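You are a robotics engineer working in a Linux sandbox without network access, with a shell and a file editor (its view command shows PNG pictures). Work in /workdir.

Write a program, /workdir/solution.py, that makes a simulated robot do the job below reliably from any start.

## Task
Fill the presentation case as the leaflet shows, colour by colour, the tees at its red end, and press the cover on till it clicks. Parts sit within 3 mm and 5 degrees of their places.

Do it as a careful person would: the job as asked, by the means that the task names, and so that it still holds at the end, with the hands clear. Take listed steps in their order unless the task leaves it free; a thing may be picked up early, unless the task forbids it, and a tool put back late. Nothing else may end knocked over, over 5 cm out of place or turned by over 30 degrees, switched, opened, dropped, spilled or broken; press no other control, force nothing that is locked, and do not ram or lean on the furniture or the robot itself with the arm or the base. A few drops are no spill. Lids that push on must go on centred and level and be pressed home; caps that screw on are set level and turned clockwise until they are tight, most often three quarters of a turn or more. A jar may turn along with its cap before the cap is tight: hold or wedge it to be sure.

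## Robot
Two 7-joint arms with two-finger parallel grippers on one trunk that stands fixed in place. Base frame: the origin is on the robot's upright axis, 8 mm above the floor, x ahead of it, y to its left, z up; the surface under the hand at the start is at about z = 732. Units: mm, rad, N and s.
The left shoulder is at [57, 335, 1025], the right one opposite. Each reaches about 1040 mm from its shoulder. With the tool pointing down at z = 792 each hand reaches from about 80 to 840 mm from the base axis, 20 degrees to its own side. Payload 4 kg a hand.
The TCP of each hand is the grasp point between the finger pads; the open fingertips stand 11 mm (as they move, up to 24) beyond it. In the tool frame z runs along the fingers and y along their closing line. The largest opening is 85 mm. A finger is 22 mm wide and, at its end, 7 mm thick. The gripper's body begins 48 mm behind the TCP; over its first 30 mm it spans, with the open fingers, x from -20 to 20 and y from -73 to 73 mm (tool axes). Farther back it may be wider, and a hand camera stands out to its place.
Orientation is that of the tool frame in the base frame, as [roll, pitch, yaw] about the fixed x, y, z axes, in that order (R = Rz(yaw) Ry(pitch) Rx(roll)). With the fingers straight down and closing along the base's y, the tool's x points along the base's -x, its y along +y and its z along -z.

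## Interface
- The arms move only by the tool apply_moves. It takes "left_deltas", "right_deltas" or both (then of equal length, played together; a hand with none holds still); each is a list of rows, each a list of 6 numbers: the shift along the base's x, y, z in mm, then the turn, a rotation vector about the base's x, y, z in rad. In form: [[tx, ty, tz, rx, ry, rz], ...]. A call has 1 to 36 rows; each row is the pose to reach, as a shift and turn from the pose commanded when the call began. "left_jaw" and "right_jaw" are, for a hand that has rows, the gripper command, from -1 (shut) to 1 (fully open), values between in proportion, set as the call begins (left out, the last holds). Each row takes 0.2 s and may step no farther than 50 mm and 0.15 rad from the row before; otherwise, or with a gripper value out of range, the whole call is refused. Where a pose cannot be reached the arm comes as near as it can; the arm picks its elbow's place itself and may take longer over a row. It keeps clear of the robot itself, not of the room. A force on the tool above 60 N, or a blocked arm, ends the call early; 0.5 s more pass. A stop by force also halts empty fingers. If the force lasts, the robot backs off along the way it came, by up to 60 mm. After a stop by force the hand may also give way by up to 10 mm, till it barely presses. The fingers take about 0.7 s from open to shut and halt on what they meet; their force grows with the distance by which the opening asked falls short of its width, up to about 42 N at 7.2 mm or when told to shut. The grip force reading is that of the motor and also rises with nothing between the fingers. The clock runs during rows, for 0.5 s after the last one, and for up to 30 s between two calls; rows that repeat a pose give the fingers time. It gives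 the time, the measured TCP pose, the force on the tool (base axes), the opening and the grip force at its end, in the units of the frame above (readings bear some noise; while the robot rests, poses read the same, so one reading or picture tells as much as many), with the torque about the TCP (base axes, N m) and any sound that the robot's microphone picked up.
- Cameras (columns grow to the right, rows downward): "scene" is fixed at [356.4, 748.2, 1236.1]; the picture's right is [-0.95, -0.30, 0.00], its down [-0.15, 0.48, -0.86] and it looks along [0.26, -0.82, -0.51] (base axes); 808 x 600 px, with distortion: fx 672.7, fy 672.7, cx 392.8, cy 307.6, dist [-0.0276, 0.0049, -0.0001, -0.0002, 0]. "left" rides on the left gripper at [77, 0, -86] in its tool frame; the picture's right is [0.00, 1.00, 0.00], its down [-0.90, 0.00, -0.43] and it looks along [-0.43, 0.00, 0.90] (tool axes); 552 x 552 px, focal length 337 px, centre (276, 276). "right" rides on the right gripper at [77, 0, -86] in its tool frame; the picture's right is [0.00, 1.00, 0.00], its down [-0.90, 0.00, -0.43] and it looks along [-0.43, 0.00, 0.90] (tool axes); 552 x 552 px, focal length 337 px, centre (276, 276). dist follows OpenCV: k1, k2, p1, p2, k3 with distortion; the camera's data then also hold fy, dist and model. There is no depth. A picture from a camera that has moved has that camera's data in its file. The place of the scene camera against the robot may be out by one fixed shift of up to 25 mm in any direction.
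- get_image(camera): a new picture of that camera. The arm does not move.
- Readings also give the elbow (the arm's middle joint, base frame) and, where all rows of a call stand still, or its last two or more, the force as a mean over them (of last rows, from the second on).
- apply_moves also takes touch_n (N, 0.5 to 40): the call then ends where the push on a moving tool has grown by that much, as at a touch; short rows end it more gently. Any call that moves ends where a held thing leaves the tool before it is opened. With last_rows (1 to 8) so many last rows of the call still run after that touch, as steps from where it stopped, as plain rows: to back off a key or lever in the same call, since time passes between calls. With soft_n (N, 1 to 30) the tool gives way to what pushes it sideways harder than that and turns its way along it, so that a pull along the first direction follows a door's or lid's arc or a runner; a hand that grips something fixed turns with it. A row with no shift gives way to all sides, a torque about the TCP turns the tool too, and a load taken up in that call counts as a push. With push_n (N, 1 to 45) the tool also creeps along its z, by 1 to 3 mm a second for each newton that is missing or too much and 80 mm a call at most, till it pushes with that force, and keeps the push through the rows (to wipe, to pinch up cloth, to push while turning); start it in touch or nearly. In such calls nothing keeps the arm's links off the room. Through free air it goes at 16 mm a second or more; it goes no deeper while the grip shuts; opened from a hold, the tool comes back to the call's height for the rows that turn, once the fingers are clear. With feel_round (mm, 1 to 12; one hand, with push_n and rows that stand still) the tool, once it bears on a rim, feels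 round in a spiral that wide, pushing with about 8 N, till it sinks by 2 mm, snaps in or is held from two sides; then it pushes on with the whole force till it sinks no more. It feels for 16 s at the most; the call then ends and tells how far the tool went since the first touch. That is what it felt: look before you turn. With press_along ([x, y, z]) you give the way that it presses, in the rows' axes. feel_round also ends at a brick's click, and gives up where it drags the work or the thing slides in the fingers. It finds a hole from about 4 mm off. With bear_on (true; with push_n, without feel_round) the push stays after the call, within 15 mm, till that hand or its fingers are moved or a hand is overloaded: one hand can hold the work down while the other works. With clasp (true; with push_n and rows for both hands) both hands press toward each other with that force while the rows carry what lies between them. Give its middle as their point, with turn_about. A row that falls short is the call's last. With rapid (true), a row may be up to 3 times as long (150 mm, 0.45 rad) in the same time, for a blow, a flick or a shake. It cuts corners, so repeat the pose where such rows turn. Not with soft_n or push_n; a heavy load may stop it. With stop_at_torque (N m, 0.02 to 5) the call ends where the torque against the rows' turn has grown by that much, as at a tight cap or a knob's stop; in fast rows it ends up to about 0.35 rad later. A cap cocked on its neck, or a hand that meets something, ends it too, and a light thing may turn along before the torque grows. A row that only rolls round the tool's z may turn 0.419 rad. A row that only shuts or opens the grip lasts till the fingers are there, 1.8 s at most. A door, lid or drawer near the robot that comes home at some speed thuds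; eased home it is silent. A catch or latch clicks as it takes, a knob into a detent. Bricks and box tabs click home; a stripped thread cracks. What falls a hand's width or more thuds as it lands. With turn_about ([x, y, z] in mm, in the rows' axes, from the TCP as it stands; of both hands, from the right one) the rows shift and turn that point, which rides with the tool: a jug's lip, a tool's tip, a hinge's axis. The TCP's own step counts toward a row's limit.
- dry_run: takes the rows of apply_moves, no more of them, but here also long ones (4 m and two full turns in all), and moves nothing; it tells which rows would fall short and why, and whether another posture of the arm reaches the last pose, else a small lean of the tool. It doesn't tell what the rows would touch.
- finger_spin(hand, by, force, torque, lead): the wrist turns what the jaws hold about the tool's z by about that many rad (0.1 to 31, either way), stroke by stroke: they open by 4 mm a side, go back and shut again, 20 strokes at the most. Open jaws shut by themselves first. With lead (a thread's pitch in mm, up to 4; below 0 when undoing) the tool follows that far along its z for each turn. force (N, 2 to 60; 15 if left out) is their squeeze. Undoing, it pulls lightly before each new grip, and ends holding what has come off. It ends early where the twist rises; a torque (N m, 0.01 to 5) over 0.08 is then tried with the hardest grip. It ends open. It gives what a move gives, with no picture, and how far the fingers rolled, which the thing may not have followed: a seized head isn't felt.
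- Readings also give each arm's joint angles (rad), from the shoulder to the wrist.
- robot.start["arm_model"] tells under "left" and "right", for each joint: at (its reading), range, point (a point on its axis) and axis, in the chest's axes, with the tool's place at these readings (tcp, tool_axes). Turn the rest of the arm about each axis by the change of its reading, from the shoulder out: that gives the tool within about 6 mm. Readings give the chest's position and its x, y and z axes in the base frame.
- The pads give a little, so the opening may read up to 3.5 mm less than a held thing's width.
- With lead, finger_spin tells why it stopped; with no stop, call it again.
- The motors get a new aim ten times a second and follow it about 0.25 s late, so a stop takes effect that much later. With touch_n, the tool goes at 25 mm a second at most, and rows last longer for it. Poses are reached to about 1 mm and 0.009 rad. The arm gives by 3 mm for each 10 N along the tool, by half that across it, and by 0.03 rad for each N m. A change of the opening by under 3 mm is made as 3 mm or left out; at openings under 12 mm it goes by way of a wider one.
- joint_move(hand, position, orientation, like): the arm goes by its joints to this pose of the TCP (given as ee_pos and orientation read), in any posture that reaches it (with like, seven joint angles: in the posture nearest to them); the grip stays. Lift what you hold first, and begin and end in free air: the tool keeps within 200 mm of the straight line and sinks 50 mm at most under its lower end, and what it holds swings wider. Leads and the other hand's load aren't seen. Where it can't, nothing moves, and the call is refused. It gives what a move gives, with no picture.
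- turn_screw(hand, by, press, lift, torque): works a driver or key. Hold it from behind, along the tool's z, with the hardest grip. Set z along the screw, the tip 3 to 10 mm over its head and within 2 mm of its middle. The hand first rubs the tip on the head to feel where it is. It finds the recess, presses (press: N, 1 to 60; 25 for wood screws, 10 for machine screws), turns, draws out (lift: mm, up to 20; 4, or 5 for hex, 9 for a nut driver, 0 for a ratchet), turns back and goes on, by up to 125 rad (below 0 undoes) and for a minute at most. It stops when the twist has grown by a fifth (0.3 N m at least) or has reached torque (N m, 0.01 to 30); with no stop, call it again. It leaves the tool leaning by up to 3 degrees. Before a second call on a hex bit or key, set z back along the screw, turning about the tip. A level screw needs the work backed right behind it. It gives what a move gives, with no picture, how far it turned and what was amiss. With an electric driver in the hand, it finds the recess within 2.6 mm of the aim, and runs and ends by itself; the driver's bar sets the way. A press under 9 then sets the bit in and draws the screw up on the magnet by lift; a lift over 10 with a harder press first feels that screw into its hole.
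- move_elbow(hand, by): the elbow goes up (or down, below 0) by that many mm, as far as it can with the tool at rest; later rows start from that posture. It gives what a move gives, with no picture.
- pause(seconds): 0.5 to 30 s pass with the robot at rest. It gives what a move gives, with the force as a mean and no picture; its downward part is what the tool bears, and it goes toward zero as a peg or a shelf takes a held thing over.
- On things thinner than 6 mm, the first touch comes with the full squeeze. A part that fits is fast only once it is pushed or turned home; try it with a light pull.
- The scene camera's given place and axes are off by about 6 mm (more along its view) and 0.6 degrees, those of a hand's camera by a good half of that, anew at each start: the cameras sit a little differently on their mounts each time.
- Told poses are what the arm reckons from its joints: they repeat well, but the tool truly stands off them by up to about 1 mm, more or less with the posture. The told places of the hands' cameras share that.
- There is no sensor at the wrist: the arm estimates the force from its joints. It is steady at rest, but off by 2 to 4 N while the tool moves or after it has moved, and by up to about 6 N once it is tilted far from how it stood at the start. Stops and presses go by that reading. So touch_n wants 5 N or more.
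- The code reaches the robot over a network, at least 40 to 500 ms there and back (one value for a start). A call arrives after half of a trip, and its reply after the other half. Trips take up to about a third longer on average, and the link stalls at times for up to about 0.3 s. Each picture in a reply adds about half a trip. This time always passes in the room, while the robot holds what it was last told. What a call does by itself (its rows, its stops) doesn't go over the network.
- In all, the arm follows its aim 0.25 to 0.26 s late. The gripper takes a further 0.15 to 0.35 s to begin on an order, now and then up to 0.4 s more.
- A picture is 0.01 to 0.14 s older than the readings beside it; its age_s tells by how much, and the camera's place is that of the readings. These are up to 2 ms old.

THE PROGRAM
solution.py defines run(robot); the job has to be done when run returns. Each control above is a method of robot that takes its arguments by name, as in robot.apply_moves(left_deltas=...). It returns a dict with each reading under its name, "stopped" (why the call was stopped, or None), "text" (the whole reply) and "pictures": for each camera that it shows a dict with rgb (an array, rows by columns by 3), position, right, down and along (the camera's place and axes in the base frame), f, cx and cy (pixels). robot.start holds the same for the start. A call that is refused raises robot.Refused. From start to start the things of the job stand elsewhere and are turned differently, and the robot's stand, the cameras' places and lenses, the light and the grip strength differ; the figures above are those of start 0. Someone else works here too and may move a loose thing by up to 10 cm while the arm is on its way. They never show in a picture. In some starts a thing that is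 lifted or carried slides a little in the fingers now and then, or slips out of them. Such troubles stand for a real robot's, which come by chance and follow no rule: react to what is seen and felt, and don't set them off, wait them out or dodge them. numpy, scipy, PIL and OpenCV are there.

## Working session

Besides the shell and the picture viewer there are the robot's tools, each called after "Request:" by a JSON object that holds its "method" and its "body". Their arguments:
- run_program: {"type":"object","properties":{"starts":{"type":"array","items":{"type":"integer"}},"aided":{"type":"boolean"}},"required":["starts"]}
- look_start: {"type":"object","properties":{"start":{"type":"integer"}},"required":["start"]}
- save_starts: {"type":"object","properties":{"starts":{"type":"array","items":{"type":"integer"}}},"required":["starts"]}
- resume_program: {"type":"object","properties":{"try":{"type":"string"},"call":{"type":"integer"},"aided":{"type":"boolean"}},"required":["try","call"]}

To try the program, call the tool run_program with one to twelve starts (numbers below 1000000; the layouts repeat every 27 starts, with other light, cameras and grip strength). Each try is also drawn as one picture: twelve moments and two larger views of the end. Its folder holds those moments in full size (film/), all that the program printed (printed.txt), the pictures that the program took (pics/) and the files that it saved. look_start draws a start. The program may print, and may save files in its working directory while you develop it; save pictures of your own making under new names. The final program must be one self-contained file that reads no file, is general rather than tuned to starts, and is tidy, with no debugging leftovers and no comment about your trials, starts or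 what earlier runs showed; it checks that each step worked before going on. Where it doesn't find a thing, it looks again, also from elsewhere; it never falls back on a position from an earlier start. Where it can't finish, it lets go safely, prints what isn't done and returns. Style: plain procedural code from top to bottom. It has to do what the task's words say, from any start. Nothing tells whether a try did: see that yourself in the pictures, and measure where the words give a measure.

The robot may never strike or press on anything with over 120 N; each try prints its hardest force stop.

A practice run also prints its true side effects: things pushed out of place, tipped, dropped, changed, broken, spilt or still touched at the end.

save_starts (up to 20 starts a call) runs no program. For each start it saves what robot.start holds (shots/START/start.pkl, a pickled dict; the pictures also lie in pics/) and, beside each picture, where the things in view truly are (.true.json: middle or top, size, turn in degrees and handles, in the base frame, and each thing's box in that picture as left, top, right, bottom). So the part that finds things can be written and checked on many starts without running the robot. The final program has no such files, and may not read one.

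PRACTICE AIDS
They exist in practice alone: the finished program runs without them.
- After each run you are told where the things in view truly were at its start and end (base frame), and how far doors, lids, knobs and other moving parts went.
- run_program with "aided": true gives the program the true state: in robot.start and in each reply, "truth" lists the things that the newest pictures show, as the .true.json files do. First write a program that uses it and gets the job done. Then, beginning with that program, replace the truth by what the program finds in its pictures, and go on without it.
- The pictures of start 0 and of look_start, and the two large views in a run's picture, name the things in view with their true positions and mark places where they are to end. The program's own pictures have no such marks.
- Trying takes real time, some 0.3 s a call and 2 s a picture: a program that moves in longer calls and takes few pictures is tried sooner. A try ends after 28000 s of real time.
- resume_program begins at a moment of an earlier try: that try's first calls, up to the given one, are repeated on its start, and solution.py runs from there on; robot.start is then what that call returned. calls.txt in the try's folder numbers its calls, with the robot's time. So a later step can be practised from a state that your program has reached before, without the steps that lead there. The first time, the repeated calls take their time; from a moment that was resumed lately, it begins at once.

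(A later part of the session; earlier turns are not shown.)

```bash
cd /workdir && cat src/a_base.py src/b_arm.py src/c_shapes.py
```

```text
"""Fills the golf gift case in the leaflet's order and presses its cover on.

Poses are 4 x 4 matrices in the base frame; lengths are in mm and angles in rad.
"""
import itertools
import re

import cv2
import numpy as np
from scipy.ndimage import gaussian_filter1d
from scipy.optimize import least_squares
from scipy.spatial.transform import Rotation

HANDS = ("left", "right")
OTHER = {"left": "right", "right": "left"}
SIDE = {"left": 1.0, "right": -1.0}
UP = np.array([0.0, 0.0, 1.0])

# What the program knows in this run: the robot, its readings and the things found.
W = {}


# ------------------------------------------------------------------ geometry

def norm(v):
    return float(np.linalg.norm(v))


def unit(v):
    v = np.asarray(v, float)
    return v / np.maximum(np.linalg.norm(v, axis=-1, keepdims=True), 1e-12)


def wrap(angle):
    return (angle + np.pi) % (2 * np.pi) - np.pi


def turn(vector):
    return cv2.Rodrigues(np.asarray(vector, float))[0]


def turn_of(matrix):
    return Rotation.from_matrix(matrix).as_rotvec()


def heading(yaw):
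    return np.array([np.cos(yaw), np.sin(yaw), 0.0])


def bearing(v):
    return float(np.arctan2(v[1], v[0]))


def angle_between(a, b):
    return float(np.arccos(np.clip(unit(a) @ unit(b), -1, 1)))


def swing(a, b):
    """The shortest turn that takes direction a to direction b."""
    return turn(unit(np.cross(a, b)) * angle_between(a, b))


def frame(origin=(0, 0, 0), axes=None):
    pose = np.eye(4)
    pose[:3, 3] = origin
    if axes is not None:
        pose[:3, :3] = axes
    return pose


def level(origin, yaw):
    return frame(origin, turn(UP * yaw))


def inverse(pose):
    return frame(-pose[:3, :3].T @ pose[:3, 3], pose[:3, :3].T)


def carry(pose, points):
    return np.asarray(points, float) @ pose[:3, :3].T + pose[:3, 3]


def shifted(pose, shift):
    return frame(pose[:3, 3] + shift, pose[:3, :3])


def nudged(pose, change):
    """The pose after a shift and a turn (six numbers) in its own axes."""
    return pose @ frame(change[:3], turn(change[3:6]))


def tool_axes(yaw, lean=0.0, toward=None):
    """Fingers down, the camera looking along yaw, the fingertips leaning toward a bearing."""
    upright = turn(UP * yaw) @ np.diag([-1.0, 1.0, -1.0])
    return turn(np.cross(heading(yaw if toward is None else toward), UP) * lean) @ upright


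def yaw_and_lean(axes):
    """Splits the tool's axes into the yaw of tool_axes and the lean as a rotation vector."""
    lean = swing(-UP, axes[:, 2])
    return bearing(-(lean.T @ axes)[:, 0]), turn_of(lean)


# ------------------------------------------------------------------ the arms

def command(name, **arguments):
    reply = getattr(W["robot"], name)(**arguments)
    if "left_ee_pos" in reply:
        W["reading"] = reply
    for sounds in re.findall("heard: (.*)", reply["text"]):
        W["heard"].update(re.findall("[a-z]+", sounds))
    return reply


def tcp(hand):
    axes = Rotation.from_euler("xyz", W["reading"][hand + "_orientation"]).as_matrix()
    return frame(W["reading"][hand + "_ee_pos"], axes)


def opening(hand):
    return W["reading"][hand + "_grip_width"]


def force(hand):
    return np.array(W["reading"][hand + "_contact_force"], float)


def finger_reach(width):
    """How far the fingertips stand beyond the TCP at an opening."""
    return np.sqrt(57.1 ** 2 - (width / 2 - 5.5) ** 2) - 32.8


def joints(hand):
    return np.array(W["reading"][hand + "_joint angles"], float)


def link_turn(spin, bend):
    c, s, cb, sb = np.cos(spin), np.sin(spin), np.cos(bend), np.sin(bend)
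    return np.array([[c * cb, -s, c * sb], [s * cb, c, s * sb], [-sb, 0.0, cb]])


def learn_arm(hand):
    """Shoulder, link lengths, joint senses and ranges, from the robot's own arm model."""
    start = W["robot"].start
    model = start["arm_model"][hand]
    points = np.array(model["point"] + [model["tcp"]]) + start["chest position"]
    links = np.diff(points[[0, 1, 3, 5, 7]], axis=0)
    sense = np.ones(7)
    sense[::2] = np.sign(np.sum(np.array(model["axis"])[::2] * links, axis=1))
    W["arms"][hand] = arm = {"shoulder": np.r_[points[0, :2], points[1, 2]], "sense": sense, "flange": np.eye(3),
                             "links": np.linalg.norm(links[1:], axis=1), "range": np.array(model["range"])}
    arm["flange"] = arm_pose(hand, model["at"])[:3, :3].T @ np.array(model["tool_axes"]).T


def arm_pose(hand, angles):
    """The TCP's pose at these joint angles, good to a centimetre or two."""
    arm = W["arms"][hand]
    angles = angles * arm["sense"]
    point, axes = arm["shoulder"], np.eye(3)
    for k, length in enumerate(arm["links"]):
        axes = axes @ link_turn(angles[2 * k], angles[2 * k + 1])
        point = point + axes[:, 2] * length
    return frame(point, axes @ link_turn(angles[6], 0.0) @ arm["flange"])


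def wrist_span(hand, pose):
    arm = W["arms"][hand]
    return pose[:3, 3] - pose[:3, 2] * arm["links"][2] - arm["shoulder"]


def spare_reach(hand, pose):
    return W["arms"][hand]["links"][:2].sum() - norm(wrist_span(hand, pose))


def posture(hand, pose):
    """Joint angles for a pose with the elbow up and out and every joint off its ends, or None."""
    if spare_reach(hand, pose) < 5:
        return None
    arm = W["arms"][hand]
    span = wrist_span(hand, pose)
    upper, lower = arm["links"][:2]
    way = unit(span)
    along = (upper ** 2 - lower ** 2 + span @ span) / (2 * norm(span))
    for swivel in (0.5, 0.7, 0.3, 0.9, 0.1, 1.1, -0.1, 1.3, -0.3):
        out = turn(-way * SIDE[hand] * swivel) @ unit(UP - way * way[2])
        elbow = way * along + out * np.sqrt(max(upper ** 2 - along ** 2, 0.0))
        axes, angles = np.eye(3), []
        for link in (elbow, span - elbow, pose[:3, 2]):
            angles += [bearing(link @ axes), angle_between(link, axes[:, 2])]
            axes = axes @ link_turn(*angles[-2:])
        angles = arm["sense"] * (angles + [bearing((axes.T @ pose[:3, :3] @ arm["flange"].T)[:, 0])])
        room = np.minimum(angles - arm["range"][:, 0], arm["range"][:, 1] - angles)
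        if np.all(room > [0.2, 0.2, 0.2, 0.1, 0.3, 0.12, 0.15]):
            return angles
    return None


def rows_to(hand, poses):
    now = tcp(hand)
    return [[float(x) for x in np.r_[p[:3, 3] - now[:3, 3], turn_of(p[:3, :3] @ now[:3, :3].T)]]
            for p in poses]


def play(hand, poses, width=None, **options):
    """Runs the hand through the poses; tells whether it got through without a stop."""
    if width is not None:
        options[hand + "_jaw"] = float(np.clip(width / 42.5 - 1, -1, 1))
    for first in range(0, len(poses), 22):
        rows = rows_to(hand, poses[first:first + 22])
        lead = int(max(norm(rows[0][:3]) / 49, norm(rows[0][3:]) / 0.147))
        if lead > 2:
            return False
        rows = [[x * k / (lead + 1) for x in rows[0]] for k in range(1, lead + 1)] + rows
        if command("apply_moves", **{hand + "_deltas": rows}, **options)["stopped"]:
            return False
    return True


def between(a, b, step=35.0):
    """Poses along the straight way from a (left out) to b."""
    shift, spin = b[:3, 3] - a[:3, 3], turn_of(b[:3, :3] @ a[:3, :3].T)
    count = int(max(norm(shift) / step, norm(spin) / 0.1)) + 1
    return [frame(a[:3, 3] + shift * u, turn(spin * u) @ a[:3, :3]) for u in np.arange(1, count + 1) / count]


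def line(hand, goal, step=35.0, width=None, **options):
    return play(hand, between(tcp(hand), goal, step) + [goal], width, **options)


def jaws(hand, width, rows=4):
    play(hand, [tcp(hand)] * rows, width)
    return opening(hand)


def within_reach(hand, pose, spare=10.0):
    """The pose, leant outward about the TCP as far as the arm needs to reach it."""
    outward = heading(bearing(pose[:3, 3] - W["arms"][hand]["shoulder"]))
    for _ in range(110):
        if spare_reach(hand, pose) >= spare:
            break
        pose = frame(pose[:3, 3], turn(np.cross(outward, UP) * 0.01) @ pose[:3, :3])
    return pose


def spin_to(hand, goal):
    """The turn about the vertical that leads to the goal without winding the last joint to its end."""
    first, last = joints(hand), posture(hand, goal)
    way = [] if last is None else [arm_pose(hand, first + (last - first) * u) for u in np.linspace(0, 1, 16)]
    yaws = np.unwrap([yaw_and_lean(pose[:3, :3])[0] for pose in [tcp(hand)] + way + [goal]])
    return yaws[-1] - yaws[0]


def route(hand, goal, height, pull=0.0):
    """Closely spaced poses: up to the height, across (bowed toward the robot by pull) and down to the goal."""
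    start = tcp(hand)
    a, b = (shifted(pose, UP * max(height - pose[2, 3], 0.0)) for pose in (start, goal))
    (yaw, lean_a), (_, lean_b) = yaw_and_lean(a[:3, :3]), yaw_and_lean(b[:3, :3])
    spin = spin_to(hand, goal)
    across = [frame(a[:3, 3] * (1 - u) + b[:3, 3] * u - [pull * np.sin(np.pi * u), 0, 0],
                    turn(lean_a * (1 - u) + lean_b * u) @ tool_axes(yaw + spin * u))
              for u in np.linspace(0, 1, 50)]
    return [start] + [within_reach(hand, pose, 6.0) for pose in between(start, a, 15) + across + between(b, goal, 15)]


def paced(poses, longest):
    """Rows along closely spaced poses that start and end gently."""
    effort = [max(norm(b[:3, 3] - a[:3, 3]) / longest, norm(turn_of(b[:3, :3] @ a[:3, :3].T)) / 0.14, 1e-6)
              for a, b in zip(poses, poses[1:])]
    run = np.r_[0, np.cumsum(effort)]
    count = int(run[-1]) + 3
    pace = np.minimum(np.minimum(np.arange(1, count + 1), np.arange(count, 0, -1)), 3)
    rows = []
    for place in np.interp(np.cumsum(pace) / pace.sum() * run[-1], run, np.arange(len(run))):
        k = min(int(place), len(poses) - 2)
        step = inverse(poses[k]) @ poses[k + 1]
        rows.append(nudged(poses[k], np.r_[step[:3, 3], turn_of(step[:3, :3])] * (place - k)))
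    return rows


def is_at(hand, goal, distance=4.0):
    gap = inverse(goal) @ tcp(hand)
    return norm(gap[:3, 3]) < distance and norm(turn_of(gap[:3, :3])) < distance / 80


# ------------------------------------------------------------------ shapes
# A shape is a list of convex pieces, each a cloud of corner points, at nominal size.
# The whole set is scaled by one factor, which is measured on the insert.

def box(x0, x1, y0, y1, z0, z1):
    return np.array(list(itertools.product((x0, x1), (y0, y1), (z0, z1))), float)


def slab(length, width, z0, z1, x=0.0, y=0.0):
    return box(x - length / 2, x + length / 2, y - width / 2, y + width / 2, z0, z1)


def rounded(piece, radius):
    """A box with its edges rounded off."""
    signs = np.sign(piece - piece.mean(axis=0))
    return (piece[:, None] + signs[:, None] * radius * (unit(box(0, 1, 0, 1, 0, 1)[1:]) - 1)).reshape(-1, 3)


def ring(radius, x=0.0, y=0.0, z=0.0, count=20):
    angles = np.arange(count) * 2 * np.pi / count
    return np.c_[x + radius * np.cos(angles), y + radius * np.sin(angles), np.full(count, z)]


def lathe(profile, y=0.0):
    """A turned shape about z, from (height, radius) pairs."""
    return [np.r_[ring(r0, 0.0, y, z0), ring(r1, 0.0, y, z1)]
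            for (z0, r0), (z1, r1) in zip(profile, profile[1:]) if z1 > z0]


# Case, cover and tee block have their origin under their middle, with x along their length.
# The case's x points to its red end.
FLOOR, RIM = 12.0, 30.0
PLINTH, WALLS, RED_WALL = slab(245.6, 140.6, 0, 11), slab(233, 129, 8, RIM), box(108.2, 116.5, -64.5, 64.5, FLOOR, RIM)
COVER, HANDLE = slab(238.9, 134.2, 0, 71.1), rounded(slab(56.3, 13.7, 72.5, 90.8), 2.4)
BLOCK_TOP, BLOCK_END_HOLE = 24.0, 88.0
BLOCK = slab(225, 44, 0, BLOCK_TOP)

# The insert's origin is the middle of its top; x points to the tee end.
THICK, BALL_RISE = 22.0, 13.9
INSERT, TAB = slab(214, 110, -THICK, 0), slab(12, 28, 0, 20, 56, -8)
POCKETS = [(x, y) for y in (27, -27) for x in (-78, -28, 22)]
SOCKETS = {"repairer": (56, 38), "pink tee": (84, 39), "yellow tee": (84, 13),
           "blue tee": (84, -13), "red tee": (84, -39)}
INSERT_MARKS = ([ring(16.2, x, y, count=36) for x, y in POCKETS] + [ring(2.45, 56, y) for y in (31, 45)]
                + [ring(2.9, 84, y) for y in (-39, -13, 13, 39)]
                + [slab(10.9, 12.8, 0.2, 0.2, 99, y) for y in (-39, -13, 13, 39)])

# Tees and repairer have their origin at the shoulder, with z up to the head.
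SPIKE, BALL = 20.0, 21.35
HEADS = {"repairer": 34.0, "pink tee": 36.0, "yellow tee": 30.0, "blue tee": 24.0, "red tee": 18.0}
TEES = [name for name in HEADS if name != "repairer"]
REPAIRER = ([rounded(slab(7, 22, 0, 34), 2)]
            + [piece for y in (-7, 7) for piece in lathe([(-SPIKE, 0.7), (-13, 2), (0, 2)], y)])

GLOBE = np.concatenate([ring(BALL * np.cos(a), z=BALL * np.sin(a), count=int(36 * np.cos(a)) + 3)
                        for a in np.linspace(-1.5, 1.5, 19)])

# The leaflet's origin is the middle of its foot; z runs up its sloping face.
LEAFLET = box(0, 60, -200, 200, 0, 315)

# What the cameras look for: per thing, the shapes that show in each colour ("edge": by any edge at all).
MODELS = {"insert": [("edge", INSERT_MARKS)],
          "case": [("wood", [rounded(PLINTH, 1.6), rounded(WALLS, 2.9)]), ("red", [rounded(RED_WALL, 2.9)])],
          "cover": [("dark wood", [HANDLE]), ("edge", [COVER])],
          "block": [("wood", [BLOCK])], "repairer": [("edge", REPAIRER)], "ball": [("edge", [GLOBE])]}
MODELS.update({name: [(name.split()[0], lathe([(-SPIKE, 0.6), (-13, 2.5), (0, 2.5), (0, 6), (2, 6), (6, 4.5),
                                               (HEADS[name] - 10, 4.5), (HEADS[name] - 6, 5.8), (HEADS[name], 6.05)]))]
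               for name in TEES})
FULL_INSERT = [("edge", [GLOBE + (*pocket, BALL_RISE) for pocket in POCKETS])]
BULKS = {"insert": [("green", [INSERT, TAB])], **{name: MODELS[name][:1] for name in ("case", "cover", "block")}}

# What stands in the way of hands and cameras: per kind, boxes and the radius of their edges.
SOLIDS = {"insert": ([INSERT, TAB], 0), "case": ([PLINTH, WALLS], 0), "cover": ([COVER, slab(56, 14, 73, 91)], 0), "block": ([BLOCK], 0),
          "repairer": ([slab(7, 22, -SPIKE, 34)], 2), "leaflet": ([LEAFLET], 0), "rest": ([slab(193, 115, 0, 10)], 0),
          "ball": ([slab(2 * BALL, 2 * BALL, -BALL, BALL)], BALL)}
SOLIDS.update({name: ([slab(12, 12, -SPIKE + 4, HEADS[name])], 4) for name in TEES})


def kind(name):
    return "ball" if "ball" in name else name


def sized(pose, scale=None):
    return pose @ np.diag([scale or W["scale"]] * 3 + [1.0])


def pieces_of(name, pose):
    return [carry(sized(pose), piece) for piece in SOLIDS[kind(name)][0]]


def distance_to(names, points):
    """Each point's distance to the nearest of these things; below zero inside one."""
    nearest = np.full(np.shape(points)[:-1], 500.0)
    for name in names:
        pieces, radius = SOLIDS[kind(name)]
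        local = carry(inverse(W["at"][name]), points) / W["scale"]
        for piece in pieces:
            beyond = np.abs(local - piece.mean(axis=0)) - np.ptp(piece, axis=0) / 2 + radius
            distance = np.linalg.norm(np.maximum(beyond, 0), axis=-1) + np.minimum(beyond.max(axis=-1), 0) - radius
            nearest = np.minimum(nearest, distance * W["scale"])
    return nearest


def all_but(*names):
    return [name for name in W["at"] if name not in names]


def gripper_shape(width):
    """The hand as boxes in the tool frame, from the fingertips back; the last four are behind its camera."""
    tip, half = finger_reach(width), width / 2
    finger = [box(-11, 11, half, half + 7.5, tip - 38, tip),
              box(-8, 8, half, half + 13, tip - 38, tip - 7),
              box(-14, 14, half, half + 22, tip - 50, tip - 36),
              box(-20, 20, half, half + 34, tip - 62, tip - 48),
              box(-20, 20, 5, min(half + 56, 73), -80, tip - 60)]
    fingers = [piece * [1, side, 1] for piece in finger for side in (1, -1)]
    return fingers + [box(-20, 20, -20, 20, -80, -48), box(-40, 40, -42, 42, -330, -74),
                      box(-56, -34, -16, 16, -125, -82), box(62, 104, -16, 16, -116, -76),
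                      box(38, 85, -48, 48, -200, -125)]


def gripper_points(width):
    """Points over the hand's surface, closest together on the fingers."""
    points = []
    for number, piece in enumerate(gripper_shape(width)):
        low, high = piece.min(axis=0), piece.max(axis=0)
        counts = ((high - low) / (4.5 if number < 4 else 12 if number < 8 else 25)).astype(int) + 2
        grid = np.stack(np.meshgrid(*map(np.linspace, low, high, counts)), -1).reshape(-1, 3)
        points.append(grid[((grid == low) | (grid == high)).any(axis=1)])
    return np.concatenate(points)
```

```bash
cd /workdir && cat src/i_hold.py
```

```text
# ------------------------------------------------------------------ gripping

LEANS = (0, 0.1, -0.1, 0.2, -0.2, 0.3, -0.3, 0.42, -0.42, 0.55, -0.55)
HOVER = 60.0  # how far above a grip the hand stops to look
SPARE = 11.0  # how much wider than a thing the fingers open to take it

# Per thing: the point held, how far below it the fingertips go, and each way to close: yaw, width, cost.
HOLDS = {"insert": ((56, -8, 12), 9.5, ((np.pi / 2, 12, 0), (0, 28, 0.6))),
         "cover": ((0, 0, 83), 7.5, ((0, 14, 0), (np.pi / 2, 56, 0.6))),
         "repairer": ((0, 0, 26), 7.0, ((np.pi / 2, 7, 0), (0, 22, 1.5)))}
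HOLDS.update({name: ((0, 0, HEADS[name] - 4), 8.0, ((0, 12, 0),)) for name in TEES})


def grip_pose(point, depth, width, yaw, lean):
    """The tool's pose with a point between the pads and the fingertips' lowest corner that deep under it."""
    axes = tool_axes(yaw, lean)
    beyond = (depth - 11 * abs(np.sin(lean))) / np.cos(lean)
    return frame(point + axes[:, 2] * (beyond - finger_reach(width)), axes)


def grips(name):
    """The ways to hold a standing thing, as (cost, the tool's pose in the thing's frame, width)."""
    scale = W["scale"]
    if name in BALLS:
        return [(0.0, grip_pose(np.zeros(3), 7.0, 2 * BALL * scale, 0.0, 0.0), 2 * BALL * scale)]
    point, depth, ways = HOLDS[name]
    return sorted(((cost + 3 * abs(lean), grip_pose(np.array(point) * scale, depth * scale, width * scale, yaw + flip, lean),
                    width * scale)
                   for yaw, width, cost in ways for lean in LEANS for flip in (0, np.pi)[:1 + (name == "insert")]),
                  key=lambda grip: grip[0])


def stances(hand, name, pose):
    """(cost, pose) for each turn of a standing thing that makes no difference to it."""
    count = {"insert": 1, "cover": 2, "repairer": 2}.get(name, 36)
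    poses = [nudged(pose, [0, 0, 0, 0, 0, 2 * np.pi * k / count]) for k in range(count)]
    outward = np.cross(heading(bearing(pose[:3, 3] - W["arms"][hand]["shoulder"])), UP)
    return [(2 * lean, frame(turned[:3, 3], turn(outward * lean) @ turned[:3, :3]))
            for turned in poses for lean in ((0, 0.1, 0.2, 0.32, 0.45, 0.6) if name in BALLS else (0,))]


def best_stance(hand, name, pose, grip, width):
    """The easiest tool pose, and its cost, for holding a thing in that grip at that pose."""
    options = [(cost, stance @ grip) for cost, stance in stances(hand, name, pose)]
    return easiest(hand, options, gripper_points(width), [name], HOVER)


def plan_pick(name, target):
    """The hand, tool pose and width that suit both a thing's place and the target; None if there are none."""
    best, plan = np.inf, None
    for cost, grip, width in grips(name):
        for hand in HANDS:
            if cost < best and hand not in W["held"]:
                here, pose = best_stance(hand, name, W["at"][name], grip, width + SPARE)
                if cost + here < best:
                    there = best_stance(hand, name, target, grip, width + 6)[0]
                    if cost + here + there < best:
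                        best, plan = cost + here + there, (hand, pose, width)
    return plan


def lower(hand, goal, touch=9.0, step=4.0):
    """Goes to a pose with care; tells whether it got there without touching anything."""
    arrived = line(hand, goal, step, touch_n=touch) and is_at(hand, goal)
    check_load(hand)
    return arrived


def rise(hand, height, step=12.0):
    line(hand, within_reach(hand, shifted(tcp(hand), UP * height), 6.0), step)
    check_load(hand)


def hover_over(hand, name, pose, width):
    """Looks at a thing from above a grip on it; gives that grip as corrected by the look."""
    before = W["at"][name]
    travel(hand, shifted(pose, UP * HOVER), 85.0)
    view = take_view(hand)
    refresh([view], [other for other in all_but(name) if distance_to([other], before[:3, 3]) < 70])
    if not spot([view], name):
        search(name)
        raise RuntimeError("the %s was not seen under the hand" % name)
    moved = W["at"][name] @ inverse(before) @ pose
    if norm((moved - pose)[:3, 3]) > 15 or angle_between(moved[:3, 0], pose[:3, 0]) > 0.15:
        refresh([view], all_but(name))
        raise RuntimeError("the %s is not where it was" % name)
    if clearance(moved, gripper_points(width + SPARE), name) < 0:
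        raise RuntimeError("no room for the fingers at the " + name)
    return moved


def close_on(hand, name, width, pose):
    """Shuts the fingers on a thing at a pose; tells whether they hold something of the right width."""
    if not max(width - 5, 1.0) < jaws(hand, 0.0) < width + 3:
        jaws(hand, width + SPARE)
        return False
    W["held"][hand] = (name, inverse(tcp(hand)) @ pose)
    W["at"].pop(name, None)
    return True


def pick(name, plan):
    if plan is None:
        look_around(name, W["at"][name][:3, 3])
        raise RuntimeError("no hand can get at the " + name)
    hand, pose, width = plan
    if not is_calibrated(hand):
        calibrate(hand)
        return None
    pose = hover_over(hand, name, pose, width)
    above = shifted(pose, UP * (34 if name in BALLS else 26))
    play(hand, between(tcp(hand), above, 12) + [above] * 2, width + SPARE)
    if is_upright(W["at"][name]):
        lower(hand, pose)
    else:
        lower(hand, shifted(pose, -UP * 5), 6.0, 2.0)
    gap = (inverse(pose) @ tcp(hand))[:3, 3]
    note("at grip", hand, gap, "lean", round(norm(yaw_and_lean(pose[:3, :3])[1]), 2))
    if not (is_at(hand, pose, 3.0) and close_on(hand, name, width, shifted(W["at"][name], pose[:3, 1] * gap[1]))):
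        rise(hand, 40)
        look_around(name, W["at"][name][:3, 3])
        raise RuntimeError("the fingers missed the " + name)
    rise(hand, 26, 5)
    return hand


def see_load(view):
    """Corrects how the held thing lies in the fingers; it may have slid along the pads."""
    hand = view["hand"]
    name, grip = W["held"][hand]
    if name == "repairer":
        return
    twist = [0, 0, 0] if name in BALLS else [0.01, 0.06, 0.01]
    # A tee is too slim to show its distance well, so that is kept unless the tee has clearly moved.
    for depth in (0, 5) if name in TEES else (5,):
        rough = fit([view], name, grip, [5, 0.7, depth, 0, 0, 0], (24, 12, 5), BULKS.get(name), held=True)[0]
        pose, share = max((fit([view], name, start, [5, 0.7, depth] + twist, (8, 5, 3, 2), held=True)
                           for start in (grip, rough)), key=lambda entry: entry[1])
        if share > 0.5 and abs(pose[0, 3] - grip[0, 3]) < 2:
            break
    note("load", round(share, 2), (pose - grip)[:3, 3], turn_of(pose[:3, :3] @ grip[:3, :3].T) * 1e3)
    if share > 0.5:
        W["held"][hand] = view["held"][hand] = (name, pose)


def tool_for(hand, pose):
    return pose @ inverse(W["held"][hand][1])


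def load_pose(hand):
    return tcp(hand) @ W["held"][hand][1]


def let_go(hand, spare):
    pose = load_pose(hand)
    name, _ = W["held"].pop(hand)
    W["at"][name] = frame(pose[:3, 3]) if name in BALLS else pose
    jaws(hand, opening(hand) + spare)
    rise(hand, HOVER, 9)


def set_down(hand):
    """Puts the held thing on a free spot of the table, turned as suits the arm."""
    name = W["held"][hand][0]
    load = load_points(hand)
    points = np.r_[gripper_points(opening(hand) + SPARE), load]
    options = []
    for rank, place in enumerate(free_spots([520, 150 * SIDE[hand]], 140 if name in LEAST_SHARE else 80)):
        for spin in np.arange(-6, 6) * np.pi / 6:
            axes = turn(UP * spin) @ tcp(hand)[:3, :3]
            pose = frame(place - np.r_[(axes @ load.mean(axis=0))[:2], (points @ axes[2]).min()], axes)
            options.append((0.3 * rank + 0.05 * abs(spin), pose))
    pose = easiest(hand, options, points, (), HOVER)[1]
    if pose is None:
        raise RuntimeError("no room to put down the " + name)
    travel(hand, shifted(pose, UP * 30))
    lower(hand, shifted(pose, -UP * 10), 6.0, 2.5)
    let_go(hand, SPARE)


# ------------------------------------------------------------------ tees and repairer on their side

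def pinches(name, anyhow):
    """Ways to pinch a lying thing: where along it, the bearing of the tool against it, width and sideways offset.

    The first leaves the head free for the other hand; the others only serve to get it out of a corner.
    """
    head = HEADS[name]
    thick = 12 if name in TEES else 22
    if not anyhow:
        return [(-14, 0, 5, 0) if name in TEES else (-1, 0, thick, 0)]
    across = [(head * share, askew, thick, 0) for share in (0.5, 0.8, 1.1) for askew in (0, 0.25, -0.25)]
    endwise = [((head - SPIKE) / 2, np.pi / 2 + askew, head + SPIKE, aside)
               for askew, asides in ((0, (0, 4, -4, 8, -8)), (0.25, (0, 5, -5)), (-0.25, (0, 5, -5))) for aside in asides]
    return across + endwise


def plan_lying(name, anyhow):
    """The hand, tool pose and width for taking a lying thing with the fingertips on its support, or None."""
    pose, scale = W["at"][name], W["scale"]
    best, plan = np.inf, None
    for along, askew, width, aside in pinches(name, anyhow):
        points = gripper_points(width * scale + SPARE)
        options = []
        for flip, lean, roll in itertools.product((0, np.pi), LEANS, (0, 0.08, -0.08, 0.16, -0.16) if width < 6 else (0,)):
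            yaw = bearing(pose[:3, 2]) + askew + flip
            axes = turn(heading(yaw) * roll) @ tool_axes(yaw, lean)
            # Leaning fingers reach deepest at one corner, so that is where the thing should lie.
            off_middle = axes[:, 0] * np.clip(14 * axes[2, 0], -5, 5) * [1, 1, 0] if anyhow else -8 * abs(lean) * pose[:3, 2]
            middle = carry(pose, UP * along * scale) + heading(yaw) * aside + off_middle
            lowest = (points @ axes[2]).min() + (5.6 if name in TEES else 3.1) * scale
            cost = 2 * abs(lean) + 6 * abs(roll) + abs(aside) / 8 + 2 * abs(np.sin(2 * askew)) + width / 100
            options.append((cost, frame(middle - axes[:, 2] * lowest / axes[2, 2], axes)))
        for hand in HANDS:
            cost, tool = easiest(hand, [option for option in options if option[0] < best], points, [name], HOVER)
            if cost < best:
                best, plan = cost, (hand, tool, width * scale)
    return plan


def plan_handover(giver, name):
    """The pose in which the giver offers the thing, and the other hand's grip (in the thing's frame) and width."""
    taker = OTHER[giver]
    rated = [(cost + best_stance(taker, name, seat(name), grip, width + 6)[0], grip, width)
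             for cost, grip, width in grips(name)]
    cost, grip, width = min(rated, key=lambda entry: entry[0])
    if cost == np.inf:
        return None
    points = gripper_points(40.0)[::3]
    best, plan = np.inf, None
    for (rank, place), height, aside, tilt in itertools.product(
            enumerate(free_spots([500, 0], 110)), (75, 105, 140), (0, 0.4, -0.4), (0.785, 0.6, 0.97)):
        cost = 0.15 * rank + height / 150 + abs(aside) / 2 + abs(tilt - 0.785)
        offered = level(place + UP * height, SIDE[taker] * np.pi / 2 + aside) @ frame(axes=turn([0, tilt, 0]))
        if cost < best:
            cost += pose_cost(giver, tool_for(giver, offered), points, (), 0.0)
        for spin in (0, np.pi) * bool(cost < best):
            hold = level((0, 0, 0), spin) @ grip
            camera_inside = (offered @ hold)[2, 0] > 0.3
            total = cost + 0.3 * camera_inside + max(pose_cost(taker, offered @ hold @ frame(-UP * back), points, (), 0.0)
                                                     for back in (0, 90))
            if total < best:
                best, plan = total, (offered, hold, width)
    return plan


def hand_over(giver, name):
    """Passes a thing that is held at its pointed end to the other hand, which takes it by the head."""
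    taker = OTHER[giver]
    plan = plan_handover(giver, name)
    if plan is None:
        set_down(giver)
        raise RuntimeError("no way to pass the %s to the %s hand" % (name, taker))
    offered, hold, width = plan
    travel(giver, tool_for(giver, offered))
    travel(taker, load_pose(giver) @ hold @ frame(-UP * 90), 45.0, alone=False)
    line(taker, load_pose(giver) @ hold @ frame(-UP * 35), 15)
    check_load(giver)
    seen = load_pose(giver)
    if name in TEES:
        colour, shape = MODELS[name][0]
        pose, share = fit([take_view(taker)], name, seen, [2, 1, 2, 0.01, 0.1, 0], (14, 7, 4, 2), [(colour, shape[2:])])
        note("handover", offered[:3, 3], round(share, 2), (inverse(seen) @ pose)[:3, 3], turn_of((inverse(seen) @ pose)[:3, :3]))
        seen = pose if share > 0.5 else seen
    line(taker, seen @ hold @ frame(-UP * 20), 6, width + SPARE)
    if lower(taker, seen @ hold, 8.0, 3.0) and close_on(taker, name, width, seen):
        del W["held"][giver]
        jaws(giver, opening(giver) + 17)
    for hand in (giver, taker) if taker in W["held"] else (taker,):
        line(hand, tcp(hand) @ frame(-UP * (30 if hand in W["held"] else 80)), 12)
        check_load(hand)


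def fetch(name):
    """Takes one step toward holding a part by its top; gives the hand once it does."""
    hand = holder(name)
    if hand and (name not in HEADS or W["held"][hand][1][2, 2] < -0.7):
        return hand
    if hand:
        hand_over(hand, name)
    elif name not in W["at"]:
        search(name)
    elif is_upright(W["at"][name]):
        pick(name, plan_pick(name, seat(name)))
    elif plan_lying(name, False):
        pick(name, plan_lying(name, False))
    else:
        set_down(pick(name, plan_lying(name, True)))
    return None


# ------------------------------------------------------------------ putting the parts in

def see_seat(view, name):
    """Updates what a held part is to go into; tells whether the view shows it."""
    if name != "cover":
        return spot([view], "case" if name == "insert" else "insert")
    # Through the cover, the balls show best.
    known, W["at"] = W["at"], {}
    pose, share = fit([view], "insert", known["insert"], [3, 3, 0, 0, 0, 0.02], (8, 4, 2), FULL_INSERT)
    W["at"] = known
    note("through cover", round(share, 2), (pose - W["at"]["insert"])[:3, 3])
    if share > 0.65:
        move_to("insert", pose)
    return share > 0.65


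def bring(hand, name, height):
    """Holds a part over its seat and looks at both; gives the seat as turned to suit the arm."""
    before = seat(name)
    grip = inverse(W["held"][hand][1])
    if name in BALLS:
        grip = frame(axes=tool_axes(0.0)) @ frame(-W["held"][hand][1][:3, 3])
    tool = best_stance(hand, name, before, grip, opening(hand) + 6)[1]
    if tool is None:
        set_down(hand)
        raise RuntimeError("the %s hand can't get the %s to its place" % (hand, name))
    target = tool @ W["held"][hand][1]
    travel(hand, shifted(tool, UP * height))
    view = take_view(hand)
    see_load(view)
    if not see_seat(view, name):
        if name in LEAST_SHARE:
            set_down(hand)
        search("case" if name == "insert" else "insert")
        raise RuntimeError("the place for the %s was not seen under the hand" % name)
    note("seat moved", (seat(name) - before)[:3, 3])
    if has_moved(seat(name), before, 12):
        raise RuntimeError("the case is not where it was")
    return seat(name) @ inverse(before) @ target


def ease_in(hand, target, corner, side):
    """Enters a close fit with one corner first, slides that corner home and then comes level.

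    corner is given in the part's frame; side is 1 to enter within the case's rim and -1 to go round it.
    """
    outward = np.r_[np.sign(corner[:2]), 0.0]
    rim = W["at"]["case"][2, 3] + RIM * W["scale"] - carry(target, corner)[2]

    def posed(out, height, tilt):
        tipped = turn(np.array([-0.06 * outward[1], 0.035 * outward[0], 0.0]) * tilt)
        return tool_for(hand, target @ frame(corner + outward * side * out + UP * (rim + height), tipped) @ frame(-corner))

    for pose, touch, step in ((posed(-3, 8, 1), 9, 5), (posed(-3, -3.5, 1), 8, 2), (posed(1.6, -3.5, 1), 14, 2),
                              (posed(1.2, -5, 0), 12, 2), (posed(0, -8, 0), 12, 2)):
        if not lower(hand, pose, touch, step):
            note("ease", force(hand), (tcp(hand) - pose)[:3, 3])
            return False
    return sink(hand, target) < 5


def sink(hand, target):
    """Lowers the held part until it rests; gives how far above the target it then is."""
    lower(hand, shifted(tool_for(hand, target), -UP * 9), 8, 2)
    note("left above", (load_pose(hand) - target)[:3, 3], force(hand))
    return (load_pose(hand) - target)[2, 3]


def place_insert(hand):
    target = bring(hand, "insert", HOVER + 15)
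    return ease_in(hand, target, np.array([107, -55, -THICK]) * W["scale"], 1)


def place_ball(hand, name):
    target = bring(hand, name, HOVER)
    tool = shifted(tcp(hand), (target - load_pose(hand))[:3, 3])
    line(hand, shifted(tool, UP * 32), 12)
    check_load(hand)
    lower(hand, shifted(tool, UP * 0.7))
    return is_at(hand, tool, 6.0)


def place_pin(hand, name):
    """Sets a tee or the repairer in its holes; if it stands on the insert instead, tries a little along the pads."""
    target = bring(hand, name, HOVER - 10)
    along = unit(np.cross(tcp(hand)[:3, 1], UP))
    for offset in (0, 0, 2.5, -2.5, 5, -5):
        aim = shifted(target, along * offset)
        line(hand, shifted(tool_for(hand, aim), UP * (SPIKE + 9)), 10)
        check_load(hand)
        if sink(hand, aim) < 8:
            return True
        rise(hand, 8, 4)
        see_load(take_view(hand))
    return False


def place_cover(hand):
    """Sets the cover over the rim and presses till it clicks, harder if the first press isn't enough."""
    target = bring(hand, "cover", HOVER + 15)
    if ease_in(hand, target, np.array([116, 64, 0]) * W["scale"], -1):
        lower(hand, shifted(tcp(hand), -UP * 20), 38, 1.2)
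        if not is_seated("cover"):
            deepest = shifted(tcp(hand), -UP * 16)
            play(hand, between(tcp(hand), deepest, 1.5) + [deepest] * 3 + between(deepest, tcp(hand), 4))
        note("pressed", (load_pose(hand) - target)[:3, 3], W["heard"])
    return is_seated("cover")


def place(hand, name):
    """Puts the held part in its seat, lets go and looks at how it sits."""
    if name in ("insert", "cover"):
        home = place_insert(hand) if name == "insert" else place_cover(hand)
    else:
        home = place_ball(hand, name) if name in BALLS else place_pin(hand, name)
    if not home:
        rise(hand, 40, 5)
        raise RuntimeError("the %s didn't go home" % name)
    let_go(hand, 10.0 if name in LEAST_SHARE else 6.0)
    W["at"][name] = seat(name)
    if name != "cover":
        jaws(hand, 85.0)
        check_seated(take_view(hand), [name])


def check_seated(view, names):
    """Forgets the pose of each part that the view doesn't show in its seat, so that it is looked for afresh."""
    spot([view], "case" if "insert" in names else "insert")
    for name in names:
        pose = refit(view, name, seat(name))
        note("seated", name, None if pose is None else (inverse(seat(name)) @ pose)[:3, 3])
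        W["at"][name] = pose
        if pose is None or not is_seated(name):
            W["lost"][name] = seat(name)[:3, 3]
            del W["at"][name]


def put_in(name):
    note("=====", name, W["reading"]["t"])
    troubles = 0
    for _ in range(30):
        if is_seated(name) or troubles > 7:
            break
        try:
            hand = fetch(name)
            if hand:
                place(hand, name)
        except RuntimeError as trouble:
            print("Trying again:", trouble)
            troubles += 1
    if not is_seated(name):
        raise RuntimeError("the %s could not be put in its place" % name)


def calibrate_with_retries(hand):
    for _ in range(4):
        try:
            if not is_calibrated(hand):
                calibrate(hand)
            return
        except RuntimeError as trouble:
            print("Trying again:", trouble)
            search("insert")
    raise RuntimeError("the %s camera could not be calibrated" % hand)


def get_bearings():
    """Surveys the table, calibrates one camera on the insert and notes where everything is."""
    views = []
    for hand in HANDS[::-1]:
        views += survey(hand)
        learn_table_colour(views[-2:])
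    if not spot(views, "insert"):
        search("insert")
    spot(views, "cover")
    calibrate_with_retries(nearest_hand(W["at"]["insert"][:3, 3] + [0, 100, 0]))
    map_table(views)
    for name in THINGS[1:]:
        if not spot(views, name):
            note("not seen", name)
    inspect("case", 190)


def fill_case():
    get_bearings()
    put_in("insert")
    for hand in HANDS:
        calibrate_with_retries(hand)
    for _ in range(3):
        for name in ORDER[1:-1]:
            put_in(name)
        check_seated(inspect("insert", 130), ORDER[1:-1])
        if all(map(is_seated, ORDER[1:-1])):
            W["heard"].clear()
            return put_in("cover")
    raise RuntimeError("the parts don't stay in their places")
```

```bash
cd /workdir && cat src/f_move.py src/h_track.py src/j_main.py src/dev.py src/x5.py src/x6.py
```

```text
# ------------------------------------------------------------------ getting about

def clearance(pose, points, *ignored):
    return float(distance_to(all_but(*ignored), carry(pose, points)).min())


def load_points(hand):
    if hand not in W["held"]:
        return np.zeros((0, 3))
    corners = np.concatenate(pieces_of(*W["held"][hand]))
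    return ((corners[:, None] + corners[None]) / 2).reshape(-1, 3)


def check_load(hand):
    if hand in W["held"] and (opening(hand) < 1.0 or "left the tool" in (W["reading"].get("stopped") or "")):
        name, _ = W["held"].pop(hand)
        W["lost"][name] = np.r_[tcp(hand)[:2, 3], W["table"]]
        raise RuntimeError("the %s has left the fingers" % name)


def safe_route(hand, goal, width):
    """The lowest route on which the hand and its load keep clear of the table and all known things."""
    points = np.r_[gripper_points(max(width, opening(hand)))[::3], load_points(hand)]

    def room(pose):
        return min(clearance(pose, points), carry(pose, points)[:, 2].min() - W["table"] - 25)

    wanted = min(18.0, room(tcp(hand)) - 2, room(goal) - 2)
    lowest = max(tcp(hand)[2, 3], goal[2, 3])
    if norm((goal - tcp(hand))[:2, 3]) > 120 or abs(spin_to(hand, goal)) > 1.0:
        hang = max(pose[2, 3] - carry(pose, points)[:, 2].min() for pose in (tcp(hand), goal))
        lowest = max(lowest, W["table"] + (85 if hand in W["held"] else 105) + hang)
    tried = []
    for rise, pull in ((0, 0), (35, 0), (0, 70), (70, 70), (120, 140)):
        poses = route(hand, goal, lowest + rise, pull)
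        tried.append((min(room(pose) for pose in poses[::2]), poses))
        if tried[-1][0] >= wanted:
            break
    return max(tried, key=lambda entry: entry[0])[1]


def unwind(hand, goal):
    """Takes the arm, well above the table, to an easy posture over the goal."""
    height = W["table"] + 260
    line(hand, within_reach(hand, shifted(tcp(hand), UP * max(height - tcp(hand)[2, 3], 0.0))))
    above = within_reach(hand, shifted(goal, UP * max(height - goal[2, 3], 0.0)), 20.0)
    angles = posture(hand, above)
    try:
        command("joint_move", hand=hand, position=above[:3, 3].tolist(),
                orientation=Rotation.from_matrix(above[:3, :3]).as_euler("xyz").tolist(),
                **({} if angles is None else {"like": angles.tolist()}))
    except W["robot"].Refused as refusal:
        print("No joint move for the", hand, "arm:", refusal)


def travel(hand, goal, width=None, alone=True):
    """Takes a hand through the air to a pose; with alone, the other hand makes way first."""
    if alone:
        park(OTHER[hand])
    W["parked"].discard(hand)
    for attempt in range(3):
        if attempt:
            unwind(hand, goal if attempt == 1 else rest_pose(hand))
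        play(hand, paced(safe_route(hand, goal, width or 0.0), 26 if hand in W["held"] else 46), width)
        check_load(hand)
        if is_at(hand, goal):
            return
    raise RuntimeError("the %s hand can't get to %s" % (hand, np.round(goal[:3, 3])))


def rest_pose(hand):
    return frame([400, 500 * SIDE[hand], W["table"] + 270], tool_axes(0.9 * SIDE[hand]))


def park(hand):
    if hand not in W["parked"]:
        upright = frame(rest_pose(hand)[:3, 3], tool_axes(yaw_and_lean(tcp(hand)[:3, :3])[0]))
        travel(hand, rest_pose(hand) if posture(hand, upright) is None else upright, alone=False)
        W["parked"].add(hand)


def pose_cost(hand, pose, points, ignored, lift):
    """How awkward a pose is that the hand comes down to from lift above; infinite where it won't do."""
    if min(spare_reach(hand, pose), spare_reach(hand, shifted(pose, UP * lift))) < 9:
        return np.inf
    angles = posture(hand, pose)
    if angles is None or posture(hand, shifted(pose, UP * lift)) is None:
        return np.inf
    room = min(clearance(shifted(pose, UP * rise), points, *ignored) for rise in (0, 8))
    if room < 0.3:
        return np.inf
    strain = max(abs(angles[6]) - 2.5, 0) + max(abs(angles[5]) - 1.7, 0) + max(0.3 - abs(angles[5]), 0)
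    return 6 / (min(room, 12) + 0.5) - 0.48 + 2 * strain + 0.05 * abs(angles[6] - joints(hand)[6])


def easiest(hand, options, points, ignored=(), lift=0.0):
    """The best of the (cost, pose) options, with its whole cost; the pose is None if none will do."""
    best = (np.inf, None)
    for cost, pose in sorted(options, key=lambda option: option[0]):
        if cost >= best[0]:
            break
        cost += pose_cost(hand, pose, points, ignored, lift)
        if cost < best[0]:
            best = (cost, pose)
    return best


def look_at(hand, point, distance, yaw=None, lean=0.0, aside=0.0):
    """A view of a point from about that distance, yaw and lean, as near to them as the arm allows."""
    yaw = yaw_and_lean(tcp(hand)[:3, :3])[0] if yaw is None else yaw
    options = []
    for spin, tip, back in itertools.product((0, -0.3, 0.3, -0.7, 0.7, -1.4, 1.4), (0, -0.2, 0.2), (0, 40, 100)):
        offset = frame([0.55 * (distance + back) - 33, aside, -distance - back])
        pose = frame(point, tool_axes(yaw + spin, lean + tip))
        outward = np.cross(heading(bearing(pose[:3, 3] - W["arms"][hand]["shoulder"])), UP)
        for stretch in np.arange(0, 0.8, 0.08):
            leant = frame(point, turn(outward * stretch) @ pose[:3, :3]) @ offset
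            if spare_reach(hand, leant) > 12:
                options.append((abs(spin) / 2 + 2 * abs(tip) + back / 50 + 3 * stretch, leant))
                break
    width = None if hand in W["held"] else 85.0
    points = np.r_[gripper_points(85.0)[::3], load_points(hand)]
    pose = easiest(hand, options, np.r_[points, points + [0, 0, 20]])[1]
    if pose is None:
        raise RuntimeError("the %s hand can't look at %s" % (hand, np.round(point)))
    travel(hand, pose, width)
    return take_view(hand)



# ------------------------------------------------------------------ keeping track

# The balls' colours, pocket by pocket, and the leaflet's order of work.
BALLS = ["%s ball %d" % (colour, number + 1)
         for number, colour in enumerate(("white", "yellow", "white", "orange", "pink", "orange"))]
ORDER = ["insert", "repairer"] + [BALLS[k] for k in (1, 0, 2, 4, 3, 5)] + TEES + ["cover"]
THINGS = ["insert", "case", "cover", "block", "rest", "leaflet"] + BALLS + TEES + ["repairer"]


def seat(name):
    """Where a part belongs."""
    if name in ("insert", "cover"):
        return shifted(W["at"]["case"], UP * (FLOOR + THICK * (name == "insert")) * W["scale"])
    place = (*POCKETS[BALLS.index(name)], BALL_RISE) if name in BALLS else (*SOCKETS[name], 0.0)
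    return W["at"]["insert"] @ frame(np.array(place) * W["scale"])


def is_seated(name):
    if name == "cover":
        return "snap" in W["heard"]
    if name not in W["at"] or "case" not in W["at"] or "insert" not in W["at"]:
        return False
    gap = inverse(seat(name)) @ W["at"][name]
    square = name in BALLS or (gap[2, 2] > 0.996 and (name != "insert" or gap[0, 0] > 0.99))
    return square and norm(gap[:2, 3]) < 4.0 and abs(gap[2, 3]) < 2.5


def holder(name):
    return next((hand for hand, load in W["held"].items() if load[0] == name), None)


def move_to(name, pose):
    """Notes a thing's new pose; what stands in the block goes with it, as do case and parts with a seated insert."""
    if name == "insert":
        along = [other for other in ORDER[1:-1] if is_seated(other)] + ["case"] * bool(is_seated(name))
    else:
        along = [other for other in HEADS if name == "block" and name in W["at"] and other in W["at"]
                 and distance_to([name], W["at"][other][:3, 3]) < 3 and is_upright(W["at"][other])]
    for other in along:
        W["at"][other] = pose @ inverse(W["at"][name]) @ W["at"][other]
    W["at"][name] = pose


def refit(view, name, guess):
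    """A thing's pose if the view shows it near the guess, else None."""
    if name in LEAST_SHARE:
        return best_fit([fit_large(view, name, guess)], LEAST_SHARE[name])
    if name in TEES:
        return best_fit([fit_tee(view, name, guess)], 0.5)
    if name in BALLS:
        pose, share = fit([view], name, guess, [5, 5, 0, 0, 0, 0], (10, 5, 2))
        share = fit([view], name, pose, [1, 1, 1, 0, 0, 0], (2,))[1]
        return pose if share > 0.6 and ball_colour(view, pose[:3, 3]) == name.split()[0] else None
    return best_fit([fit_repairer(view, guess)], 0.65) if name == "repairer" else None


def find(views, name):
    if name in LEAST_SHARE:
        return find_large(views, name)
    if name in TEES:
        return find_tee(views, name)
    if name in BALLS:
        colour = name.split()[0]
        twins = [other for other in all_but(name) if other.startswith(colour + " ball")]
        return next((pose for seen, pose in find_balls(views)
                     if seen == colour and distance_to(twins, pose[:3, 3]) > 5), None)
    if name == "repairer":
        return find_repairer(views)
    to_origin = [0, -20, 0, 0, 0, np.pi / 2] if name == "leaflet" else np.zeros(6)
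    return next((nudged(place, to_origin) for place in oblongs(views, name, 1)), None)


def spot(views, name):
    """Updates a thing's pose from the views; tells whether they show it."""
    before = W["at"].get(name)
    pose = None if before is None else refit(fullest_view(views, name, before), name, before)
    pose = find(views, name) if pose is None else pose
    if pose is not None:
        move_to(name, pose)
    return pose is not None


def refresh(views, names):
    """Updates the poses of those things that should be well in view."""
    for name in (name for name in THINGS if name in names and name in W["at"]):
        in_view = max(shown(view, name, W["at"][name]) for view in views) > (0.95 if name == "rest" else 0.45)
        if in_view and name != "leaflet" and (name == "insert" or not (name in ORDER and is_seated(name))):
            spot(views, name)


def nearest_hand(point):
    """The hand whose shoulder is nearest to a point, an empty one if possible."""
    return min(HANDS, key=lambda hand: norm(point - W["arms"][hand]["shoulder"]) + 1000 * (hand in W["held"]))


def look_around(name, point):
    """Looks for a thing near a point, from two opposite sides so that nothing hides it."""
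    hand = next(iter(W["held"]), nearest_hand(point))
    for yaw, distance in ((1.3, 230), (-1.8, 170)):
        view = look_at(hand, point - 60 * heading(yaw * SIDE[hand]), distance, yaw * SIDE[hand])
        refresh([view], all_but(name))
        if spot([view], name):
            return True
    return False


def search(name):
    """Looks for a thing where it was last, and then all over the table from more and more places."""
    places = [W["lost"].pop(name)] if name in W["lost"] else []
    places += [W["at"][other][:3, 3] for other in [name] + ["block"] * (name in HEADS) if other in W["at"]]
    if any(look_around(name, place) for place in places):
        return
    for spots in (((400, 230), (690, 230)), ((540, 40), (740, 380))):
        views = [view for hand in HANDS for view in survey(hand, spots)]
        refresh(views, all_but(name))
        if spot(views, name):
            return
    raise RuntimeError("the %s is nowhere to be seen" % name)


def inspect(name, distance):
    """Takes a close look at a thing, searching for it if it has gone."""
    for _ in range(2):
        if name in W["at"]:
            point = W["at"][name][:3, 3]
            view = look_at(nearest_hand(point + [0, 150 * (("right" in W["parked"]) - ("left" in W["parked"])), 0]),
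                           point, distance)
            if spot([view], name):
                return view
        search(name)
    raise RuntimeError("no clear view of the " + name)


def clear_hands():
    """Puts down whatever is still held and takes both hands away from the work."""
    for hand in sorted(HANDS, key=lambda hand: hand in W["parked"]):
        for step in (set_down, park):
            try:
                if step is park or hand in W["held"]:
                    step(hand)
            except (RuntimeError, W["robot"].Refused) as trouble:
                print("Could not clear the %s hand: %s" % (hand, trouble))


def run(robot):
    W.update({"robot": robot, "reading": robot.start, "arms": {}, "mount": {hand: np.zeros(6) for hand in HANDS},
              "scale": 0.96, "table": 740.0, "table colour": {}, "at": {}, "held": {}, "lost": {},
              "parked": set(), "heard": set()})
    for hand in HANDS:
        learn_arm(hand)
    try:
        fill_case()
        print("The case is filled and its cover has clicked home.")
    except (RuntimeError, robot.Refused) as trouble:
        print("Giving up:", trouble)
        print("Not in place:", ", ".join(name for name in ORDER if not is_seated(name)))
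    clear_hands()

# ---- development only
import pickle
LOG=[]
_command=command
import copy,os,sys
SNAP={}
def snap(): return copy.deepcopy({k:W[k] for k in W if k not in('robot','reading')})
def restore(robot,d,n):
    init(robot); W.update(pickle.load(open('/workdir/runs/%s/snap.pkl'%d,'rb'))[n])
def command(name,**a):
    SNAP[W.get('ncall',0)]=snap()
    r=_command(name,**a)
    W['ncall']=W.get('ncall',0)+1
    LOG.append((W['ncall'],name,a,{k:v for k,v in r.items() if k!='pictures'}))
    if name!='get_image':
        extra=[l for l in r['text'].split('\n') if not l.startswith(('stops so far','left_','right_','chest','t:','left joints','right joints'))]
        extra=[l.split('; the commanded')[0].replace('the force on the tool changed by as much as was asked','TOUCH') for l in extra]
        if extra: print('  [%d]'%W['ncall'],extra)
    return r
def dump(name,x): pickle.dump(x,open(name+'.pkl','wb'))
np.set_printoptions(precision=2,suppress=True,linewidth=200)
VIEWS=[]
_make_view=make_view
def make_view(hand,picture,width,tool):
    v=_make_view(hand,picture,width,tool)
    VIEWS.append(dict(hand=hand,picture=picture,width=width,tool=tool,held=dict(W['held']),call=W.get('ncall'),at={k:p.copy() for k,p in W['at'].items()},truth=LOG[-1][3].get('truth') if LOG else None)); v['n']=len(VIEWS)-1
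    return v
def dump_all():
    dump('snap',SNAP);dump('views',VIEWS);dump('log',LOG);dump('state',{k:W[k] for k in W if k not in('robot','views')})
def init(robot):
    W.update(robot=robot,reading=robot.start,arms={},mount={h:np.zeros(6) for h in HANDS},scale=0.96,table=740.,at={},held={},parked=set()); W['table colour']={};W['lost']={};W['heard']=set(); [learn_arm(h) for h in HANDS]

_print=print
def print(*a):
    with open('notes.txt','a') as f: _print(*a,file=f)
if not os.getcwd().startswith('/workdir/runs'): print=_print

def note(*a): print('  %d'%W.get('ncall',0),*a)
_run=run
def run(robot):
    try: _run(robot)
    except Exception:
        import traceback; print(traceback.format_exc()); raise
    finally: note('END',W['reading']['t']); dump_all()
def run(robot):
    d,c,upto=open('/workdir/resume.txt').read().strip().split(',')
    restore(robot,d,int(c))
    try:
        for h in HANDS:
            try: check_load(h)
            except RuntimeError as e: print(e)
        for n in ORDER[:ORDER.index(upto)+1]:
            put_in(n)
            if n=='insert' and upto!='insert': [calibrate_with_retries(h) for h in HANDS]
        print('DONE')
    except Exception:
        import traceback; print(traceback.format_exc())
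    finally: note('END',W['reading']['t']); dump_all()
```

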